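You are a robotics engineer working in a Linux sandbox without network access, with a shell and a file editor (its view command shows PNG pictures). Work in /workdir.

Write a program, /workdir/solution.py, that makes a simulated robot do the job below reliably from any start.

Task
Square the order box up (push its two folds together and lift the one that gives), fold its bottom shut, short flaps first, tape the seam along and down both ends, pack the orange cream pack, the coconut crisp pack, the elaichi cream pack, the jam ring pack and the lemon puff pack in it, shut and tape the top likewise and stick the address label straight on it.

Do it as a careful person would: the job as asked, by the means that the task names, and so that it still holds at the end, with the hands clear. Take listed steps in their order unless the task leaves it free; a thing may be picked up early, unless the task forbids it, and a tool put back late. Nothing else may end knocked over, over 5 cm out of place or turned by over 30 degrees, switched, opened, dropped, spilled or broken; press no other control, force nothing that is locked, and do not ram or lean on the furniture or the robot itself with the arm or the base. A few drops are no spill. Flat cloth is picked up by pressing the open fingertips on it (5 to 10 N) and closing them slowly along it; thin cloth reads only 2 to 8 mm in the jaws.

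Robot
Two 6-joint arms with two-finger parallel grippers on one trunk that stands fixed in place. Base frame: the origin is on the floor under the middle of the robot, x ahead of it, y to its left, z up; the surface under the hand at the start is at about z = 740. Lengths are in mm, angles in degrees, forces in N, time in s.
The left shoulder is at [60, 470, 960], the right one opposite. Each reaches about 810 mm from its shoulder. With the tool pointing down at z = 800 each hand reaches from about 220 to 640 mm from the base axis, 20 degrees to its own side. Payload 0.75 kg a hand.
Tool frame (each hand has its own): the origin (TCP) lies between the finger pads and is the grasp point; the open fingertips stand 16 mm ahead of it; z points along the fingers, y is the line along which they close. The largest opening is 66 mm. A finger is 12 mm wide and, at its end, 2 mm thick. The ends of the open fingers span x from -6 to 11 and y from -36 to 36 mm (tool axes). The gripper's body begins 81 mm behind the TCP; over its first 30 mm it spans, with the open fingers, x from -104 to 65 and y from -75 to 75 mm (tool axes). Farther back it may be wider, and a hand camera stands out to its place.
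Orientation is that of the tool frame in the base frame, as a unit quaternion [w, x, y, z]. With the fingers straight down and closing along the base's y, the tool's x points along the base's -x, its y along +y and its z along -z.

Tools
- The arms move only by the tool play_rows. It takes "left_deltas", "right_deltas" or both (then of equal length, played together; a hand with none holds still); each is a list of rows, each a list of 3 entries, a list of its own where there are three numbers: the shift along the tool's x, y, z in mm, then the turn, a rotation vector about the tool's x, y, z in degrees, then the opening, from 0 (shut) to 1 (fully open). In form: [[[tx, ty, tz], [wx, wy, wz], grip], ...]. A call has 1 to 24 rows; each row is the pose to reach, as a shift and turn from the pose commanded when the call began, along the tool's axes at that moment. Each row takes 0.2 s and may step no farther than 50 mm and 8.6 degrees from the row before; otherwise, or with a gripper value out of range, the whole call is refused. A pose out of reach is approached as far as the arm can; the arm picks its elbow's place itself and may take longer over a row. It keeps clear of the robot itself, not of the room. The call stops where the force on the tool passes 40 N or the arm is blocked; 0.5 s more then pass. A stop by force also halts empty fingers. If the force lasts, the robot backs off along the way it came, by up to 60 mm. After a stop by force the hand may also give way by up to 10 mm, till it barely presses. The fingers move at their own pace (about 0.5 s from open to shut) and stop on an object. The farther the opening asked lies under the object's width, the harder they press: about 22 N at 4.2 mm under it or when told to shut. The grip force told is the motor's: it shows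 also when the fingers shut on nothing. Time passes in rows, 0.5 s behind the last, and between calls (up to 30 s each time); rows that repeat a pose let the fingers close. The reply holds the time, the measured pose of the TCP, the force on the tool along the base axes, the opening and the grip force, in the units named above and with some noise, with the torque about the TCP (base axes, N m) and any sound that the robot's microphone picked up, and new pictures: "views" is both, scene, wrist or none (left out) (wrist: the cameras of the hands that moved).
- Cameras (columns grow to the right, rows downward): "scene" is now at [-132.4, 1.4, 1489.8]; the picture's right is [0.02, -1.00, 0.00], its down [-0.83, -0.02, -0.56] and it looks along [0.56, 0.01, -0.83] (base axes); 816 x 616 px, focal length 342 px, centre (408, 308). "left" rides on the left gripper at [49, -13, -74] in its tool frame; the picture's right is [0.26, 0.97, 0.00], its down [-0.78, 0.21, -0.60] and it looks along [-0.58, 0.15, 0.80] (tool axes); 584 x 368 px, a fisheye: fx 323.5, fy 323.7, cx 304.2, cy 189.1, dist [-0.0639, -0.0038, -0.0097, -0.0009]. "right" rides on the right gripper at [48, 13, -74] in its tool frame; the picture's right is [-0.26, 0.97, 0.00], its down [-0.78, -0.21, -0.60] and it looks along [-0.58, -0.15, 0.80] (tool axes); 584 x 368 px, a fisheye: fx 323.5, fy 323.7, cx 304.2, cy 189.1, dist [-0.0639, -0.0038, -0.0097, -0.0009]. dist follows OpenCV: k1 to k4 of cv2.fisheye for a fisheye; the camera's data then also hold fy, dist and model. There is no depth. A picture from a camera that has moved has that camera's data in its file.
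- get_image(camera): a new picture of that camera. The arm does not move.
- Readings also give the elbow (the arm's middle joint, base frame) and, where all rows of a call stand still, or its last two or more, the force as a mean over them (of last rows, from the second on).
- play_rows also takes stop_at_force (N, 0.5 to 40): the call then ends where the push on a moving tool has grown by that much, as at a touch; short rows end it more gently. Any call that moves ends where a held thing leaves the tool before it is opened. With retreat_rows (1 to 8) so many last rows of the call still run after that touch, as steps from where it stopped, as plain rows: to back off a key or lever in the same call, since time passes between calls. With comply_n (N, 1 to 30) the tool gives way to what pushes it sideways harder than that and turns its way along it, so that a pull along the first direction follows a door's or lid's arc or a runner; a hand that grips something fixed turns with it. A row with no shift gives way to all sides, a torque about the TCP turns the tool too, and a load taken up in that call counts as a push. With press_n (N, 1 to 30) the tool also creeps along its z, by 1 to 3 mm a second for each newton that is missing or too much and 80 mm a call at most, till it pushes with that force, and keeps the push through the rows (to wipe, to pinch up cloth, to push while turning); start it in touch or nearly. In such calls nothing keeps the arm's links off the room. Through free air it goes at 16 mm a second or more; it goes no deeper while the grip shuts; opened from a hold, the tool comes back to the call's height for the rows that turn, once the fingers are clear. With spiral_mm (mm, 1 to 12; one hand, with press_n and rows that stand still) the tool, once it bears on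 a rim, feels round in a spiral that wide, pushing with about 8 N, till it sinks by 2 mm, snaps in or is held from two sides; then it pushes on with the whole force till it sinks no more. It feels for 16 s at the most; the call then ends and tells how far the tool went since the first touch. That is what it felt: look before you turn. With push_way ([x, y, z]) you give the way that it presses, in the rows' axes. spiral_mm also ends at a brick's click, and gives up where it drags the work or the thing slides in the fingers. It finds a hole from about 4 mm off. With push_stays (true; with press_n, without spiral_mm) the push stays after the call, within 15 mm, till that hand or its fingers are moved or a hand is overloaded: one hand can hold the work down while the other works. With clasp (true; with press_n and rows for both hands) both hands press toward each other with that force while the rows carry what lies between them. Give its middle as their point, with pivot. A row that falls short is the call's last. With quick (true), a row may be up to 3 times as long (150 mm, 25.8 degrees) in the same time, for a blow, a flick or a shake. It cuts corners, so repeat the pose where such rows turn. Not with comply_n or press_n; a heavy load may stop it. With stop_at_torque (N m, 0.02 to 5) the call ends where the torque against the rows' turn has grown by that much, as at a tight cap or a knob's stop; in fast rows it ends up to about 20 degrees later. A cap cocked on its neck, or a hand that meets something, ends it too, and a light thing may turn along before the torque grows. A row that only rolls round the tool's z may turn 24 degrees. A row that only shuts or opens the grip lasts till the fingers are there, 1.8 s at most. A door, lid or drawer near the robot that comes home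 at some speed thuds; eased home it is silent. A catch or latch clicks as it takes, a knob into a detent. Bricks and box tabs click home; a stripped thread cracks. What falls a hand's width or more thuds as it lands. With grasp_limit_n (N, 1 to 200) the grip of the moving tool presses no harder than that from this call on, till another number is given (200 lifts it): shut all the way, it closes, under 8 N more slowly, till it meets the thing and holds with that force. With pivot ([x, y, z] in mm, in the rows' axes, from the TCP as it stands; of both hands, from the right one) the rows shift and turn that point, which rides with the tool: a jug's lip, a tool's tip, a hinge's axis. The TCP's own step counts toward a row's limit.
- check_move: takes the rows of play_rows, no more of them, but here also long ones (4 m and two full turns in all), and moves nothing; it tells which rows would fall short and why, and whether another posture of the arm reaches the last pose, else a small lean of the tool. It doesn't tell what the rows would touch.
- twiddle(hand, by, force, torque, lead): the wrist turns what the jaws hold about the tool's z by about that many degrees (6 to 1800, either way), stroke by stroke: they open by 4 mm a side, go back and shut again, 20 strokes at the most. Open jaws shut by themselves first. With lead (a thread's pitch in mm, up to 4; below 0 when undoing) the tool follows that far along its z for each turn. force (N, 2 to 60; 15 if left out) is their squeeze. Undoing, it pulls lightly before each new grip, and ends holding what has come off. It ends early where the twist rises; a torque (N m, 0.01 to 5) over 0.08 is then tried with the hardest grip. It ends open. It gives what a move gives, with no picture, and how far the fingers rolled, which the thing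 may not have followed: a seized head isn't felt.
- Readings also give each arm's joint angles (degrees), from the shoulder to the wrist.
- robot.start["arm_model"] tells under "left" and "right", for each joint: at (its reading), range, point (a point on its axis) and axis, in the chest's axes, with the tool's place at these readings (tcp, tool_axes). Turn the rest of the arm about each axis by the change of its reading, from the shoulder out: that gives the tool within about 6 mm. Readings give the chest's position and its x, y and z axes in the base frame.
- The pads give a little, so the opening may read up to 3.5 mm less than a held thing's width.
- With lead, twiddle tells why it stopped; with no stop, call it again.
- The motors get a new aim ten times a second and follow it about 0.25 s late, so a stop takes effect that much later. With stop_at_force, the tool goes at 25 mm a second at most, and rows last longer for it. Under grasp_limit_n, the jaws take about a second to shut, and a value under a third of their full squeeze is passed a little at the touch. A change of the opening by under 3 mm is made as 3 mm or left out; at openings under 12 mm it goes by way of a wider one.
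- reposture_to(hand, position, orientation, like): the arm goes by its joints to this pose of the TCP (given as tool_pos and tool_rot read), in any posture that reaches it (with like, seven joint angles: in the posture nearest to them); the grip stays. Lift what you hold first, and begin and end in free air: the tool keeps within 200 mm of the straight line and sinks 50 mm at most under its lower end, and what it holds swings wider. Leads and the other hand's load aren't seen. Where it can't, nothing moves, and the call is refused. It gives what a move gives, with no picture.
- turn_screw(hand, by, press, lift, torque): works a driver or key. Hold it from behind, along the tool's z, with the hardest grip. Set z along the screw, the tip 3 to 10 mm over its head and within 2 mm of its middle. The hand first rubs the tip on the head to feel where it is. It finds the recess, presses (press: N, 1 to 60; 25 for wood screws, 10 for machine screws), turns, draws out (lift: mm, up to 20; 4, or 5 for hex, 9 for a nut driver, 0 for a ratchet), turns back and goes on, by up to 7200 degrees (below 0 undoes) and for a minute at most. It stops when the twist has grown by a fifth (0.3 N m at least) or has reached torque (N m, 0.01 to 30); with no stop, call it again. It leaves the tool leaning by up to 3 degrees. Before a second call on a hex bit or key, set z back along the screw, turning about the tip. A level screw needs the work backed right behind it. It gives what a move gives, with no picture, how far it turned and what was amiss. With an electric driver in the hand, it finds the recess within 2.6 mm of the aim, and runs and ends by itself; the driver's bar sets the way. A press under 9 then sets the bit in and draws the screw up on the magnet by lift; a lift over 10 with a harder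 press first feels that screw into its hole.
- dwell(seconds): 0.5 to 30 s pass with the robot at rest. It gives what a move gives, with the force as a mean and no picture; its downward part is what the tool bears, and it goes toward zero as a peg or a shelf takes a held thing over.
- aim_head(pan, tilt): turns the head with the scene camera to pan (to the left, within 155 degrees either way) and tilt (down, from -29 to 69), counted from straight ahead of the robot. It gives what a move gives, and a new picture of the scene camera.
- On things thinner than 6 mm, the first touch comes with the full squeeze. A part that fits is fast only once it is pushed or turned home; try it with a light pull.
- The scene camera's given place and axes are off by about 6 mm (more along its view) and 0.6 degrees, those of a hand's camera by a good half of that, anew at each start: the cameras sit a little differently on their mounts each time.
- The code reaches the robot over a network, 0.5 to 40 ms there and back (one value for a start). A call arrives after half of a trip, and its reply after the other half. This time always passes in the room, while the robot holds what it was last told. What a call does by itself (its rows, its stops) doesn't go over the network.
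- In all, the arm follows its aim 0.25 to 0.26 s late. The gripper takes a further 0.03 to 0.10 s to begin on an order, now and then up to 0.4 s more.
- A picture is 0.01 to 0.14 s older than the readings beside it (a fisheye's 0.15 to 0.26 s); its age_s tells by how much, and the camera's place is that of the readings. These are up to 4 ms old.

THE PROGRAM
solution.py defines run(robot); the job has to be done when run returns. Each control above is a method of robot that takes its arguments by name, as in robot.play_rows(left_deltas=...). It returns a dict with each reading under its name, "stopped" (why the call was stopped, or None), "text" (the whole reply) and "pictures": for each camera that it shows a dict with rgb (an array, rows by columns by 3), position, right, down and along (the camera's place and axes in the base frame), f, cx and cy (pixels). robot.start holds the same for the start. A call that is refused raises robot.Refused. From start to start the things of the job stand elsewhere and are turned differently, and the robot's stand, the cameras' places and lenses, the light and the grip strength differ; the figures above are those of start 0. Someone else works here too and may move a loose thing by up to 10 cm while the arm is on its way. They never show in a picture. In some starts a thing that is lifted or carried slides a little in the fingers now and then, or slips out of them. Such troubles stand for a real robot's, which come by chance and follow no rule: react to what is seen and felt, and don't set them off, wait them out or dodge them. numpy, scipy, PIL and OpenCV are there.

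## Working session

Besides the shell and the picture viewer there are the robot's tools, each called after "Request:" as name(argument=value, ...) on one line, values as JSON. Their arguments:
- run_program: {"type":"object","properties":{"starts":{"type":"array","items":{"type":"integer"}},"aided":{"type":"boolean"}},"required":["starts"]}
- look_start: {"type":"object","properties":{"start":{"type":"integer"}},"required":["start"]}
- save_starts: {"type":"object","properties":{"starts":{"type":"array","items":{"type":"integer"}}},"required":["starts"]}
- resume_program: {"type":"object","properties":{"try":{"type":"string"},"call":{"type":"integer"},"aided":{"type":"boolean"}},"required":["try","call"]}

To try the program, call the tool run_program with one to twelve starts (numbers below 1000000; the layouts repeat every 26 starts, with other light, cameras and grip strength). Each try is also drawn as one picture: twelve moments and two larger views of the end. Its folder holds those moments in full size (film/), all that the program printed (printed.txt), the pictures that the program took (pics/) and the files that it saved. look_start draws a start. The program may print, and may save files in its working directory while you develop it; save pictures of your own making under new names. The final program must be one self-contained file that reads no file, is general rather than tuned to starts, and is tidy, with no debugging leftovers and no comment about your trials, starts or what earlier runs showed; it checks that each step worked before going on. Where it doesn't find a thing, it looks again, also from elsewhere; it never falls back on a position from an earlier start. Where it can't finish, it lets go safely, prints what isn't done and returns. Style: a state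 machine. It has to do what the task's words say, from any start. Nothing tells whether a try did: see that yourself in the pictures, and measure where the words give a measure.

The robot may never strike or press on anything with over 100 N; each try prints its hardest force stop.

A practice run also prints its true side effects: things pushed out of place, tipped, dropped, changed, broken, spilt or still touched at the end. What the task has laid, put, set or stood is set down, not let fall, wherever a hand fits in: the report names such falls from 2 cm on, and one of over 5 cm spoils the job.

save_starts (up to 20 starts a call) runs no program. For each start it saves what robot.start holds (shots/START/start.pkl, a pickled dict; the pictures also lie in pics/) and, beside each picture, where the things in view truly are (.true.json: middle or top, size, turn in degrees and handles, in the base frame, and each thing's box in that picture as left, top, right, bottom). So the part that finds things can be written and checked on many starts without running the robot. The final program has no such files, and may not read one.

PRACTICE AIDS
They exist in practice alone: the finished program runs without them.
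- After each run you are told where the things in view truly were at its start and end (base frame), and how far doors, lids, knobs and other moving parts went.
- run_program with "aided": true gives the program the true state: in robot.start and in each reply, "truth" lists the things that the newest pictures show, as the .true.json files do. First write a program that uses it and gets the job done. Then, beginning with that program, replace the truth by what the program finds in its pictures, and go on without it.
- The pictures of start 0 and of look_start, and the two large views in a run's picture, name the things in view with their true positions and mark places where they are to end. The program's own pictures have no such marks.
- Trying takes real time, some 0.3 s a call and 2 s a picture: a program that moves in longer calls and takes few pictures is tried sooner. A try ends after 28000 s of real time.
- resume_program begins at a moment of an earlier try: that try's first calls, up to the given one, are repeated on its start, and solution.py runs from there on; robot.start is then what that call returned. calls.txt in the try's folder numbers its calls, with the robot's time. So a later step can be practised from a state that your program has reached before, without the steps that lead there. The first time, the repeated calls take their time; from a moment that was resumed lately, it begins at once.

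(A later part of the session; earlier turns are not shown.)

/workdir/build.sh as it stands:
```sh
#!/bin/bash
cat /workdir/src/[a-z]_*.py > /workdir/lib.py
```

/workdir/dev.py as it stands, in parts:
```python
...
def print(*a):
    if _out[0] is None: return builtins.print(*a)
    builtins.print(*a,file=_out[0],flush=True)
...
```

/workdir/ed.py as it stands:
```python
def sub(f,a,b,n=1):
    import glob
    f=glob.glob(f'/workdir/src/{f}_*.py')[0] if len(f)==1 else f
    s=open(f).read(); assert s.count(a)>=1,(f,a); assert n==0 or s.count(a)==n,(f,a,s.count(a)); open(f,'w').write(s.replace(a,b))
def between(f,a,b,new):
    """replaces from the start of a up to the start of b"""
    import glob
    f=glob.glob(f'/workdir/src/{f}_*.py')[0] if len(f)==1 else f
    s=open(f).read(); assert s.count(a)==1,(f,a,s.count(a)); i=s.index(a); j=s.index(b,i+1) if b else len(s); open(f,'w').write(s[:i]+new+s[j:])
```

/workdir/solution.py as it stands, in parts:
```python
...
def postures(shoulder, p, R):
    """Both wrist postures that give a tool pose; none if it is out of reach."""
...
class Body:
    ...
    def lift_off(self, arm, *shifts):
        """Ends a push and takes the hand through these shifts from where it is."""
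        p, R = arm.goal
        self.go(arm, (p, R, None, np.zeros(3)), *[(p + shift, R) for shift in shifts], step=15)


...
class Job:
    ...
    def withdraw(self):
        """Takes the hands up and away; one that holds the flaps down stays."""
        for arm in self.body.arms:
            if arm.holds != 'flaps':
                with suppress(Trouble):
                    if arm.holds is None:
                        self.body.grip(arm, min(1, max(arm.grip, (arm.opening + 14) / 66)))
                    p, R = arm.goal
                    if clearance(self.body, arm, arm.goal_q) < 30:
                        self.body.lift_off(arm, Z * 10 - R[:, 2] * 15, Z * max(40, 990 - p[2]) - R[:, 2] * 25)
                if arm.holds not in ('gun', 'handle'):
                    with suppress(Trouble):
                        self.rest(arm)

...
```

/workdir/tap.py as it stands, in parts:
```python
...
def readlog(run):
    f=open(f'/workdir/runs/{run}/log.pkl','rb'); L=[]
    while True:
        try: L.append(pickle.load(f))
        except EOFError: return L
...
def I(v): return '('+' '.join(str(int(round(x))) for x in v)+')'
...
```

```bash
cd /workdir && tail -25 runs/104_start142/out.txt | cut -c1-220; awk '$1>=1536 && $1<=1552' runs/104_start142/calls.log | cut -c1-250; grep -n "def go" -A48 lib.py | head -120
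```

```text
    1596 fallen gun (857 -360 769) h (882 -451 771) yaw94 tilt0 T(864 -360 769) h(884 -453 769) yaw102 tilt0
    pinch None
  >> trouble the right arm has no posture for [ 820. -331.  873.]
    1604 find_gun (858 -360 768) 93 T?
    1613 fallen gun (857 -360 769) h (882 -452 771) yaw94 tilt0 T(864 -360 769) h(884 -453 769) yaw102 tilt0
    pinch None
  >> trouble the right arm has no posture for [ 820. -332.  873.]
    1621 find_gun (859 -360 768) 94 T?
    1630 fallen gun (858 -360 769) h (883 -451 771) yaw95 tilt0 T(864 -360 769) h(884 -453 769) yaw102 tilt0
    pinch None
  >> trouble the right arm has no posture for [ 820. -332.  873.]
    1638 find_gun (859 -360 768) 93 T?
    1647 fallen gun (858 -360 769) h (883 -451 771) yaw95 tilt0 T(864 -360 769) h(884 -453 769) yaw102 tilt0
    pinch None
  >> trouble the right arm has no posture for [ 820. -332.  873.]
    1655 find_gun (859 -360 768) 94 T?
    1664 fallen gun (858 -360 769) h (883 -451 771) yaw95 tilt0 T(864 -360 769) h(884 -453 769) yaw102 tilt0
    pinch None
  >> trouble the right arm has no posture for [ 820. -332.  873.]
    1672 find_gun (858 -359 768) 94 T?
    1681 fallen gun (857 -360 769) h (882 -452 771) yaw94 tilt0 T(864 -360 769) h(884 -453 769) yaw102 tilt0
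    pinch None
  >> trouble the right arm has no posture for [ 820. -332.  873.]
HALT 1687
END 1689 t=2300 real=818
1536 take_gun:1653/fetch_gun:1697/peek:727 look right
1537 take_gun:1653/fetch_gun:1700/topple_gun:1753 R(671 -429 1032) lag(3 -1 0) push(-9 -1 1) F(3 -1 2) o0   [373.9 -120.7 yaw143.8 r0 s92 b(90 90 90 90) t(90 90 90 90)]
1538 take_gun:1653/fetch_gun:1700/topple_gun:1754/come_to_gun:1721 swing R(676 -467 897) q(-5 39 68 22 47 28)  
1539 ake_gun:1653/fetch_gun:1700/topple_gun:1754/come_to_gun:1722/glide:373 swing R(685 -464 884) q(-4 42 65 22 46 28)  
1540 ake_gun:1653/fetch_gun:1700/topple_gun:1754/come_to_gun:1722/glide:373 swing R(695 -459 868) q(-4 45 63 21 46 29)  
1541 ake_gun:1653/fetch_gun:1700/topple_gun:1754/come_to_gun:1722/glide:373 swing R(704 -454 852) q(-3 48 59 21 45 30)  
1542 ake_gun:1653/fetch_gun:1700/topple_gun:1754/come_to_gun:1722/glide:373 swing R(713 -451 837) q(-3 52 56 21 45 30)  
1543 take_gun:1653/fetch_gun:1700/topple_gun:1756/carry_pinched:1786 swing R(725 -434 842) q(-1 54 50 19 48 34)  
1544 take_gun:1653/fetch_gun:1700/topple_gun:1756/carry_pinched:1786 swing R(738 -426 849) q(0 58 42 17 52 37)  
1545 take_gun:1653/fetch_gun:1700/topple_gun:1756/carry_pinched:1786 swing R(750 -407 856) q(2 64 29 15 59 41)  
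1546 withdraw:1445 R(750 -407 854) lag(0 -1 -1) push(-3 0 1) F(-6 0 0) o14   [373.9 -120.7 yaw143.8 r0 s92 b(90 90 90 90) t(90 90 90 90)]
1549 withdraw:1451/rest:1455 swing R(682 -443 815) q(-1 58 44 12 66 30)  
1551 take_gun:1650 look scene
230:    def goal(self):
231-        """Where the tool was last sent."""
232-        return chain(self.shoulder, self.goal_q)[:2]
233-
234-    @property
235-    def lag(self):
236-        """How far the point of contact is held off its goal."""
237-        (p, R), (goal_p, goal_R) = self.pose, self.goal
238-        return p - goal_p + (R - goal_R) @ self.contact
239-
240-    def solve(self, p, R, near=None):
241-        """The joint angles for a pose that lie nearest to the given ones."""
242-        near = self.goal_q if near is None else near
243-        found = postures(self.shoulder, p, R)
244-        if not found:
245-            raise Trouble(f'the {self.name} arm cannot reach {np.round(p)}')
246-        return min(found, key=lambda q: np.abs(q - near).sum())
247-
248-    def torque(self, q):
249-        """What the weight of the arm and its load puts on each joint (N m)."""
250-        p, R, points, axes = chain(self.shoulder, q)
251-        shoulder, elbow, wrist = points[1:4]
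252-        weights = [((shoulder + elbow) / 2, 7.8, 2), (elbow + 0.35 * (wrist - elbow), 3.1, 3),
253-                   (elbow + 0.8 * (wrist - elbow), 3.9, 4), (wrist + 40 * R[:, 2], 1.2, 5),
254-                   (wrist + 100 * R[:, 2] - 10 * R[:, 0], 6.4, 6), (p + R @ self.load[1], self.load[0], 6)]
255-        torque = np.zeros(6)
256-        for at, newtons, joints in weights:
257-            torque[:joints] += newtons / 1000 * (np.cross(at - points, -Z) * axes).sum(1)[:joints]
258-        return torque
259-
260-    def give(self, q):
261-        """How the joints yield (degrees) to a newton along each axis at the point of contact."""
262-        p, R, points, axes = chain(self.shoulder, q)
263-        return GIVE_PER_NM[:, None] * np.cross(axes, p + R @ self.contact - points) / 1000
264-
265-    @property
266-    def felt(self):
267-        """The force with which the tool pushes, from how far the joints are held off their aim."""
268-        give, off = self.give(self.q), self.q - self.goal_q
269-        trust = 1 / vec(0.1, 0.2, 0.2, 0.3, 0.25, 0.5)
270-        return self.push - np.linalg.lstsq(give * trust[:, None], off * trust, rcond=None)[0]
271-
272-    def command(self, q, way, push):
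273-        """The pose to command so that the joints, moving this way, rest at q and push with this force."""
274-        torque = self.torque(q)
275-        lead = (DRAG + DRAG_PER_NM * np.abs(torque)) * way - SAG - SAG_PER_NM * torque + self.give(q) @ push
276-        return chain(self.shoulder, q - self.offset + lead)[:2]
277-
278-    def line_to(self, q, legs):
--
412:    def go(self, arm, *route, **options):
413-        self.move({arm: route}, **options)
414-
415-    def both(self, *pairs, **options):
416-        self.move(dict(zip(self.arms, zip(*pairs))), **options)
417-
418-    def grip(self, arm, grip, wait=3):
419-        self.go(arm, (None, None, grip), wait=wait)
420-
421-    def lift_off(self, arm, *shifts):
422-        """Ends a push and takes the hand through these shifts from where it is."""
423-        p, R = arm.goal
424-        self.go(arm, (p, R, None, np.zeros(3)), *[(p + shift, R) for shift in shifts], step=15)
425-
426-
427-# ------------------------------------------------------------- calibration
428-
429-LABEL_LEVEL = TABLE + 75
430-REST = {'left': vec(14, -29, 110, 0, 99, 14), 'right': vec(-14, -29, 110, 0, 99, -14)}
431-SURVEY = {'left': [(-30, -22, 123, -6, 63, -62), (-57, -10, 104, 20, 69, -150), (-43, 35, 35, 11, 64, -135),
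432-                   (-44, 38, 70, 17, 112, -45), (-18, 4, 132, 140, 27, -24), (-66, 19, 115, 68, 68, 120),
433-                   (-37, 18, 70, 14, 60, 89), (2, 8, 120, -72, 57, 30)],
434-          'right': [(21, -24, 126, 35, 44, 23), (18, 10, 117, 79, 33, -17), (36, 52, 60, 92, 38, -20),
435-                    (50, 58, 25, -16, 77, 20), (74, 60, 37, -72, 102, -25), (72, 21, 92, -28, 36, -3),
436-                    (18, 7, 87, -6, 42, -150), (7, 29, 72, 51, 89, 19)]}
437-
438-
439-def finger_mask(views):
440-    """True where the pictures of one hand show the room and not its own fingers."""
441-    bright = np.percentile([view.rgb.max(2) for view in views], 70, axis=0)
442-    return cv2.erode((bright > 0.5 * np.median(bright[:120, 200:400])).astype(np.uint8), np.ones((9, 9))) > 0
443-
444-
445-def match_features(views, masks):
446-    """Each view's key points, and the pairs of them that look alike in two views."""
447-    sift = cv2.SIFT_create(1500, contrastThreshold=0.012)
448-    pixels, looks, pairs = [], [], {}
449-    for view, mask in zip(views, masks):
450-        keys, look = sift.detectAndCompute(cv2.cvtColor(view.rgb, cv2.COLOR_RGB2GRAY), mask)
451-        if look is None or len(keys) < 10:
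452-            raise Trouble('a camera shows nothing')
453-        pixels.append(np.array([key.pt for key in keys]) - 0.25)
454-        looks.append(np.sqrt(look / look.sum(1, keepdims=True)))
455-    for i in range(len(views)):
456-        for j in range(i):
457-            likeness = looks[i] @ looks[j].T
458-            rows, best = np.arange(len(likeness)), likeness.argmax(1)
459-            first = likeness[rows, best]
460-            mutual = likeness.max(0)[best] == first
```

```bash
cd /workdir && cat > tmp/e2.py <<'EOF'
import sys; sys.path.insert(0,'/workdir')
from ed import *
sub('h',"""                        self.body.lift_off(arm, Z * 10 - R[:, 2] * 15, Z * max(40, 990 - p[2]) - R[:, 2] * 25)
""","""                        up, back = Z * max(40, 990 - p[2]) - R[:, 2] * 25, Z * 20 - R[:, 2] * 90
                        self.body.lift_off(arm, Z * 10 - R[:, 2] * 15, up if postures(arm.shoulder, p + up, R) else back)
""")
EOF
python tmp/e2.py && ./build.sh && (Q=1 python dry2.py 2 | grep -v LOW | tail -3) && sed 's/^SEED=1/SEED=2/' tmp/droptest.py > solution.py
```

```text
The box is packed, taped and labelled.
  !! 919 The box is packed, taped and labelled.
END 919 t=1819 real=11
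```

Request:
resume_program(try="101_start142", call=807, aided=true)

```text
start 142: the program ran to its end; ended at 2566 s after 1196 calls; force stops 0; side effects: order box back top is still touched; order box front top is still touched; picture: runs/105_start142/film.png
truly, at the start (base frame, mm): orange cream pack middle [358.0, 393.0, 766.0], turned -87.0 degrees; order box inside top [421.0, 148.0, 833.0], turned -97.0 degrees; coconut crisp pack middle [422.0, 400.0, 766.0], turned -90.0 degrees; elaichi cream pack middle [486.0, 396.0, 766.0], turned -86.0 degrees; jam ring pack middle [550.0, 404.0, 766.0], turned -89.0 degrees; lemon puff pack middle [614.0, 400.0, 766.0], turned -87.0 degrees; address label middle [687.0, -190.0, 815.0], turned -90.0 degrees; order box back bottom flap middle [348.0, -24.0, 752.0], turned to 0.0 degrees (shut 90.0, open 0.0); order box front bottom flap middle [370.0, 155.0, 742.0], turned to 0.0 degrees (shut 90.0, open 0.0); order box back wall middle [446.0, -36.0, 752.0], turned to 178.0 degrees (shut 90.0, open 0.0); order box left bottom flap middle [379.0, 194.0, 749.0], turned to 0.0 degrees (shut 90.0, open 0.0); order box left wall middle [473.0, 182.0, 749.0], turned to 2.0 degrees (shut 90.0, open 0.0); order box back top flap middle [544.0, -49.0, 752.0], turned to 0.0 degrees (shut 90.0, open 0.0); order tray middle [486.0, 399.0, 746.0], turned -88.0 degrees; order box front top flap middle [566.0, 130.0, 742.0], turned to 0.0 degrees (shut 90.0, open 0.0); order box left top flap middle [567.0, 170.0, 749.0], turned to 0.0 degrees (shut 90.0, open 0.0)
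truly, at the end (base frame, mm): order box middle [427.0, -40.0, 795.0], turned -33.0 degrees; coconut crisp pack middle [424.0, -133.0, 769.0], turned 60.0 degrees; jam ring pack middle [420.0, -132.0, 813.0], turned 56.0 degrees; lemon puff pack middle [370.0, -102.0, 809.0], turned 56.0 degrees; address label middle [687.0, -190.0, 815.0], turned -90.0 degrees; order box left top flap middle [302.0, -69.0, 844.0], turned to 90.0 degrees (shut 90.0, open 0.0); order box left wall middle [264.0, -43.0, 795.0], turned to 92.0 degrees (shut 90.0, open 0.0); order box front top flap middle [403.0, -78.0, 848.0], turned to 90.3 degrees (shut 90.0, open 0.0); order box back top flap middle [347.0, -152.0, 848.0], turned to 90.3 degrees (shut 90.0, open 0.0); order box back wall middle [322.0, -190.0, 795.0], turned to 88.0 degrees (shut 90.0, open 0.0); red tape gun middle [447.0, -365.0, 769.0], turned -41.0 degrees; order box right top flap middle [448.0, -160.0, 844.0], turned to 90.0 degrees (shut 90.0, open 0.0); order box right bottom flap middle [448.0, -160.0, 745.0], turned to 89.7 degrees (shut 90.0, open 0.0); order box right wall middle [485.0, -187.0, 795.0], turned to 92.0 degrees (shut 90.0, open 0.0); label feeder middle [713.0, -190.0, 777.0], turned -90.0 degrees
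truly, parts that move: order box back bottom flap turns from 90 (shut) to 0 (open) degrees: 0 at the start, 0 to 90 on the way, 90 at the end; order box front bottom flap turns from 90 (shut) to 0 (open) degrees: 0 at the start, 0 to 0 on the way, 0 at the end; order box back wall turns from 90 (shut) to 0 (open) degrees: 178 at the start, 88 to 178 on the way, 88 at the end; order box left bottom flap turns from 90 (shut) to 0 (open) degrees: 0 at the start, 0 to 0 on the way, 0 at the end; order box left wall turns from 90 (shut) to 0 (open) degrees: 2 at the start, 2 to 92 on the way, 92 at the end; order box back top flap turns from 90 (shut) to 0 (open) degrees: 0 at the start, 0 to 90.3 on the way, 90.3 at the end; order box front top flap turns from 90 (shut) to 0 (open) degrees: 0 at the start, 0 to 90.3 on the way, 90.3 at the end; order box left top flap turns from 90 (shut) to 0 (open) degrees: 0 at the start, 0 to 90 on the way, 90 at the end
```

```bash
cd /workdir && cat runs/105_start142/out.txt | grep -v "fit \|see_gun" | cut -c1-170 | tail -130
```

```text
    809 see_box [370.7 -119.0 yaw142.8 r0 s90 b(90 90 90 90) t(90 90 90 90)] c0.15 T[376.2 -120.3 yaw143.3 r0 s92 b(90 90 90 90) t(90 90 90 90)]
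    811 find_gun None T?
    819 fallen gun (592 -516 786) h (521 -572 758) yaw37 tilt90 T(595 -517 786) h(522 -571 758) yaw36 tilt90
    pinch ('(37 33 55)', np.float64(1.0), np.float64(48.0), np.float64(30.0), '(-23 56 58 59 72 -70)')
    842 find_gun (541 -452 768) 45 T?
  >> TAKEN 856 (541 -452 768) 45
    877 find_gun (463 -473 768) 150 T(470 -472 769) h(560 -504 769) yaw160 tilt0
    884 fallen gun (462 -473 769) h (552 -504 771) yaw150 tilt0 T(470 -472 769) h(560 -504 769) yaw160 tilt0
    pinch ('(-125 -18 2)', np.float64(-1.0), np.float64(0.0), np.float64(0.0), '(-6 47 72 0 62 24)')
    909 find_gun (428 -460 768) 61 T(431 -463 769) h(400 -553 769) yaw71 tilt0
  >> TAKEN 925 (428 -460 768) 61
  >> DROP 932 (525 -459 923)
    936 find_gun (541 -463 768) 34 T?
  >> TAKEN 952 (541 -463 768) 34
  >> DROP 968 (517 -434 929)
    972 find_gun (474 -407 768) -90 T(478 -402 769) h(466 -307 769) yaw-83 tilt0
    979 fallen gun (476 -406 769) h (463 -312 771) yaw-93 tilt0 T(478 -402 769) h(466 -307 769) yaw-83 tilt0
    pinch ('(-100 -18 2)', np.float64(-1.0), np.float64(0.0), np.float64(0.0), '(22 33 99 0 48 -65)')
    1005 find_gun (446 -451 768) -4 T(447 -453 769) h(353 -465 769) yaw7 tilt0
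  >> TAKEN 1021 (446 -451 768) -4
  >> DROP 1024 (417 -461 836)
    1029 find_gun (462 -450 768) 9 T(464 -453 769) h(375 -486 769) yaw20 tilt0
  >> TAKEN 1046 (462 -450 768) 9
    1072 find_gun (473 -476 768) -124 T(480 -472 769) h(521 -387 769) yaw-116 tilt0
  >> TAKEN 1089 (473 -476 768) -124
  >> DROP 1102 (542 -348 1030)
    1106 find_gun None T(547 -190 769) h(581 -102 769) yaw-111 tilt0
    1114 fallen gun (543 -194 769) h (578 -106 771) yaw-122 tilt0 T(547 -190 769) h(581 -102 769) yaw-111 tilt0
    pinch None
    1138 find_gun (481 -418 768) -124 T(487 -414 769) h(528 -328 769) yaw-115 tilt0
  >> TAKEN 1153 (481 -418 768) -124
  >> DROP 1168 (468 -380 933)
    1172 find_gun (427 -381 768) -114 T(434 -377 769) h(464 -287 769) yaw-108 tilt0
    1179 fallen gun (430 -381 769) h (459 -290 771) yaw-119 tilt0 T(434 -377 769) h(464 -287 769) yaw-108 tilt0
    pinch ('(-65 -18 2)', np.float64(1.0), np.float64(0.0), np.float64(0.0), '(22 30 105 0 45 140)')
    1204 find_gun (453 -455 768) -29 T(453 -454 769) h(363 -424 769) yaw-18 tilt0
  >> TAKEN 1222 (453 -455 768) -29
  >> DROP 1229 (459 -459 872)
    1233 find_gun (493 -459 768) 21 T(495 -462 769) h(415 -513 769) yaw33 tilt0
  >> TAKEN 1249 (493 -459 768) 21
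    1274 find_gun (464 -466 768) -123 T(471 -462 769) h(512 -376 769) yaw-115 tilt0
  >> TAKEN 1289 (464 -466 768) -123
  >> DROP 1304 (497 -410 930)
    1308 find_gun (473 -410 768) -84 T(477 -405 769) h(457 -312 769) yaw-78 tilt0
    1315 fallen gun (476 -409 769) h (454 -317 771) yaw-88 tilt0 T(477 -405 769) h(457 -312 769) yaw-78 tilt0
    pinch ('(-125 -18 2)', np.float64(1.0), np.float64(0.0), np.float64(0.0), '(25 32 100 0 48 113)')
    1340 find_gun (442 -447 768) 3 T(444 -450 769) h(351 -473 769) yaw14 tilt0
  >> TAKEN 1357 (442 -447 768) 3
  >> DROP 1372 (553 -303 1066)
    1376 find_gun None T?
    1383 fallen gun (722 -342 793) h (793 -403 777) yaw134 tilt58 T(728 -343 793) h(798 -405 777) yaw138 tilt56
    pinch ('(-65 -18 2)', np.float64(-1.0), np.float64(-24.0), np.float64(-45.0), '(5 60 55 18 16 46)')
    1410 find_gun (433 -455 768) 43 T(436 -459 769) h(381 -537 769) yaw55 tilt0
  >> TAKEN 1428 (433 -455 768) 43
  >> DROP 1433 (441 -487 838)
    1438 find_gun (497 -501 768) 36 T(500 -503 769) h(434 -572 769) yaw46 tilt0
  >> TAKEN 1454 (497 -501 768) 36
    1478 find_gun (458 -453 768) -123 T(465 -449 769) h(506 -363 769) yaw-115 tilt0
  >> TAKEN 1493 (458 -453 768) -123
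  >> DROP 1507 (535 -429 950)
    1512 find_gun (570 -387 768) -134 T(575 -383 769) h(629 -305 769) yaw-125 tilt0
    1519 fallen gun (570 -388 769) h (624 -310 771) yaw-136 tilt0 T(575 -383 769) h(629 -305 769) yaw-125 tilt0
    pinch ('(-125 -18 2)', np.float64(-1.0), np.float64(-12.0), np.float64(0.0), '(15 60 46 6 64 -31)')
    1544 find_gun (459 -460 768) -45 T(459 -457 769) h(382 -402 769) yaw-36 tilt0
  >> trouble stopped (right hand): the held thing left the tool
    1570 find_gun (445 -459 768) -40 T(446 -458 769) h(364 -410 769) yaw-30 tilt0
  >> TAKEN 1588 (445 -459 768) -40
  >> DROP 1593 (420 -438 852)
    1598 find_gun (454 -441 768) -12 T(454 -442 769) h(359 -442 769) yaw0 tilt0
  >> TAKEN 1615 (454 -441 768) -12
    1641 find_gun (484 -468 768) -122 T(490 -463 769) h(530 -377 769) yaw-115 tilt0
  >> TAKEN 1656 (484 -468 768) -122
  >> DROP 1669 (539 -370 1017)
    1674 find_gun None T(624 -274 806) h(667 -192 829) yaw-118 tilt90
    1681 fallen gun (619 -278 804) h (664 -198 827) yaw-118 tilt90 T(624 -274 806) h(667 -192 829) yaw-118 tilt90
    pinch ('(33 -18 -55)', np.float64(-1.0), np.float64(0.0), np.float64(30.0), '(31 34 89 -36 46 -8)')
    1702 find_gun None T(649 -285 806) h(643 -193 831) yaw-86 tilt90
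    1710 fallen gun (647 -290 805) h (643 -199 829) yaw-87 tilt90 T(649 -285 806) h(643 -193 831) yaw-86 tilt90
    pinch ('(32 -18 55)', np.float64(1.0), np.float64(0.0), np.float64(30.0), '(15 52 56 -8 43 106)')
    1730 find_gun None T(509 -262 769) h(530 -170 769) yaw-103 tilt0
    1737 fallen gun (506 -266 769) h (526 -174 771) yaw-113 tilt0 T(509 -262 769) h(530 -170 769) yaw-103 tilt0
    pinch None
    1761 find_gun (472 -417 768) -110 T(477 -413 769) h(498 -320 769) yaw-103 tilt0
  >> TAKEN 1776 (472 -417 768) -110
  >> DROP 1782 (468 -377 933)
    1786 find_gun (439 -432 768) 7 T(440 -435 769) h(350 -465 769) yaw18 tilt0
  >> TAKEN 1802 (439 -432 768) 7
  >> DROP 1808 (466 -440 878)
    1812 find_gun (493 -448 768) 16 T(496 -451 769) h(412 -496 769) yaw28 tilt0
  >> TAKEN 1829 (493 -448 768) 16
REFUSED reposture_to it found no way there; nothing moved (1 21 0 116 -86 18 115)
    1848 find_gun (454 -481 768) -122 T(460 -477 769) h(501 -391 769) yaw-115 tilt0
  >> TAKEN 1863 (454 -481 768) -122
  >> DROP 1877 (532 -446 932)
    1882 find_gun (533 -395 768) -122 T(539 -391 769) h(578 -304 769) yaw-114 tilt0
    1889 fallen gun (535 -396 769) h (574 -309 771) yaw-124 tilt0 T(539 -391 769) h(578 -304 769) yaw-114 tilt0
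    pinch ('(-125 -18 2)', np.float64(-1.0), np.float64(0.0), np.float64(0.0), '(20 56 53 0 71 -36)')
    1914 find_gun (455 -456 768) -35 T(455 -454 769) h(369 -415 769) yaw-24 tilt0
  >> TAKEN 1932 (455 -456 768) -35
  >> DROP 1949 (546 -345 1034)
    1971 find_gun (669 -428 768) 24 T?
  >> TAKEN 1986 (669 -428 768) 24
  >> DROP 2000 (461 -373 933)
HALT 2000
END 2002 t=2566 real=916
```

```bash
cd /workdir && rm -rf src_105 && cp -r src src_105 && sed 's/^SEED=1/SEED=3/' tmp/droptest.py > solution.py && python tmp/unused.py
```

```text
unused const _
```

Request:
resume_program(try="101_start142", call=807, aided=true)

```text
start 142: the program ran to its end; ended at 2537 s after 1190 calls; force stops 1, the hardest at 40 N; side effects: order box back top is still touched; order box front top is still touched; picture: runs/106_start142/film.png
truly, at the start (base frame, mm): orange cream pack middle [358.0, 393.0, 766.0], turned -87.0 degrees; order box inside top [421.0, 148.0, 833.0], turned -97.0 degrees; coconut crisp pack middle [422.0, 400.0, 766.0], turned -90.0 degrees; elaichi cream pack middle [486.0, 396.0, 766.0], turned -86.0 degrees; jam ring pack middle [550.0, 404.0, 766.0], turned -89.0 degrees; lemon puff pack middle [614.0, 400.0, 766.0], turned -87.0 degrees; address label middle [687.0, -190.0, 815.0], turned -90.0 degrees; order box back bottom flap middle [348.0, -24.0, 752.0], turned to 0.0 degrees (shut 90.0, open 0.0); order box front bottom flap middle [370.0, 155.0, 742.0], turned to 0.0 degrees (shut 90.0, open 0.0); order box back wall middle [446.0, -36.0, 752.0], turned to 178.0 degrees (shut 90.0, open 0.0); order box left bottom flap middle [379.0, 194.0, 749.0], turned to 0.0 degrees (shut 90.0, open 0.0); order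 box left wall middle [473.0, 182.0, 749.0], turned to 2.0 degrees (shut 90.0, open 0.0); order box back top flap middle [544.0, -49.0, 752.0], turned to 0.0 degrees (shut 90.0, open 0.0); order tray middle [486.0, 399.0, 746.0], turned -88.0 degrees; order box front top flap middle [566.0, 130.0, 742.0], turned to 0.0 degrees (shut 90.0, open 0.0); order box left top flap middle [567.0, 170.0, 749.0], turned to 0.0 degrees (shut 90.0, open 0.0)
truly, at the end (base frame, mm): order box middle [429.0, -46.0, 795.0], turned -37.0 degrees; coconut crisp pack middle [418.0, -138.0, 769.0], turned 56.0 degrees; jam ring pack middle [416.0, -137.0, 813.0], turned 53.0 degrees; lemon puff pack middle [368.0, -104.0, 809.0], turned 53.0 degrees; address label middle [687.0, -190.0, 815.0], turned -90.0 degrees; order box left top flap middle [301.0, -66.0, 844.0], turned to 90.0 degrees (shut 90.0, open 0.0); order box left wall middle [266.0, -38.0, 795.0], turned to 91.9 degrees (shut 90.0, open 0.0); order box front top flap middle [401.0, -82.0, 848.0], turned to 90.3 degrees (shut 90.0, open 0.0); order box back top flap middle [341.0, -152.0, 848.0], turned to 90.3 degrees (shut 90.0, open 0.0); red tape gun middle [523.0, -490.0, 769.0], turned 27.0 degrees; order box back wall middle [314.0, -189.0, 795.0], turned to 88.1 degrees (shut 90.0, open 0.0); order box back bottom flap middle [341.0, -152.0, 742.0], turned to 90.0 degrees (shut 90.0, open 0.0); order box right top flap middle [441.0, -168.0, 844.0], turned to 90.0 degrees (shut 90.0, open 0.0); order box right wall middle [477.0, -196.0, 795.0], turned to 91.9 degrees (shut 90.0, open 0.0); label feeder middle [713.0, -190.0, 777.0], turned -90.0 degrees
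truly, parts that move: order box back bottom flap turns from 90 (shut) to 0 (open) degrees: 0 at the start, 0 to 90 on the way, 90 at the end; order box front bottom flap turns from 90 (shut) to 0 (open) degrees: 0 at the start, 0 to 0 on the way, 0 at the end; order box back wall turns from 90 (shut) to 0 (open) degrees: 178 at the start, 88.1 to 178 on the way, 88.1 at the end; order box left bottom flap turns from 90 (shut) to 0 (open) degrees: 0 at the start, 0 to 0 on the way, 0 at the end; order box left wall turns from 90 (shut) to 0 (open) degrees: 2 at the start, 2 to 91.9 on the way, 91.9 at the end; order box back top flap turns from 90 (shut) to 0 (open) degrees: 0 at the start, 0 to 90.3 on the way, 90.3 at the end; order box front top flap turns from 90 (shut) to 0 (open) degrees: 0 at the start, 0 to 90.3 on the way, 90.3 at the end; order box left top flap turns from 90 (shut) to 0 (open) degrees: 0 at the start, 0 to 90 on the way, 90 at the end
```

```bash
cd /workdir && cat runs/106_start142/out.txt | grep -v "fit \|see_gun\|fallen gun\|pinch (" | cut -c1-130 | grep -v "find_gun" | tr '\n' ';' | sed 's/  >> //g' | fold -w 220; echo; grep -n -i "stopped\|force" runs/106_start142/calls.log | cut -c1-260 | head
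```

```text
    809 see_box [369.6 -118.0 yaw142.3 r0 s90 b(90 90 90 90) t(90 90 90 90)] c0.15 T[376.2 -120.3 yaw143.3 r0 s92 b(90 90 90 90) t;TAKEN 858 (540 -456 768) 44;TAKEN 892 (453 -474 768) 127;trouble stopped (right hand): th
e held thing left the tool;TAKEN 927 (465 -437 768) -101;DROP 931 (475 -474 991);TAKEN 951 (399 -504 768) -7;DROP 956 (432 -480 876);TAKEN 977 (448 -479 768) 0;TAKEN 1016 (456 -469 768) -98;DROP 1021 (456 -399 921);TAKEN
 1041 (456 -508 768) 43;DROP 1058 (500 -412 931);TAKEN 1077 (465 -419 768) -84;DROP 1091 (468 -378 933);TAKEN 1130 (482 -434 768) -63;TAKEN 1171 (463 -480 768) 125;DROP 1178 (481 -387 930);TAKEN 1200 (441 -464 768) -52;D
ROP 1218 (536 -416 963);TAKEN 1302 (428 -473 768) 102;DROP 1316 (536 -387 997);TAKEN 1412 (454 -466 768) 20;TAKEN 1484 (427 -462 768) 61;DROP 1498 (546 -318 1061);TAKEN 1561 (447 -462 768) 20;DROP 1567 (455 -471 850);TAK
EN 1589 (495 -462 768) 2;DROP 1605 (535 -434 947);TAKEN 1660 (454 -455 768) -30;TAKEN 1699 (459 -454 768) -98;DROP 1713 (533 -440 937);TAKEN 1733 (470 -418 768) -116;DROP 1740 (526 -439 928);TAKEN 1759 (490 -422 768) -10
2;DROP 1765 (452 -365 932);TAKEN 1788 (397 -349 768) -39;REFUSED reposture_to it found no way there; nothing moved (8 -3 0 108 69 26 -112);TAKEN 1859 (428 -459 768) 60;trouble stopped (right hand): the held thing left th
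e tool;    pinch None;TAKEN 1964 (447 -462 768) 20;DROP 1967 (425 -492 821);TAKEN 1989 (468 -466 768) 10;DROP 1994 (467 -487 858);HALT 1994;END 1996 t=2537 real=1079;
```

```bash
cd /workdir && python - <<'EOF'
import sys; sys.path.insert(0,'.')
from tap import *
L=readlog('106_start142')
for e in L:
    if e['r'].get('stopped'): print(e['n'],e['name'],e['r']['stopped'][:150],I(e['r']['right_tool_pos']))
EOF
```

```text
905 reposture_to stopped (right hand): the held thing left the tool; the commanded pose is now the measured one (535 -449 928)
1091 play_rows stopped in row 2 (left hand): the force on the tool passed its limit at 40 N (the readings are from after the stop); the commanded pose is now the mea (472 -376 933)
1868 reposture_to stopped (right hand): the held thing left the tool; the commanded pose is now the measured one (536 -375 1010)
```

```bash
cd /workdir && ./build.sh && cp lib.py solution.py && python -c "import solution; print(solution.run)" && wc -l solution.py && grep -n "open(\|pickle\|truth\|/workdir" solution.py | head
```

```text
<function run at 0x7f1653b4e980>
2448 solution.py
```

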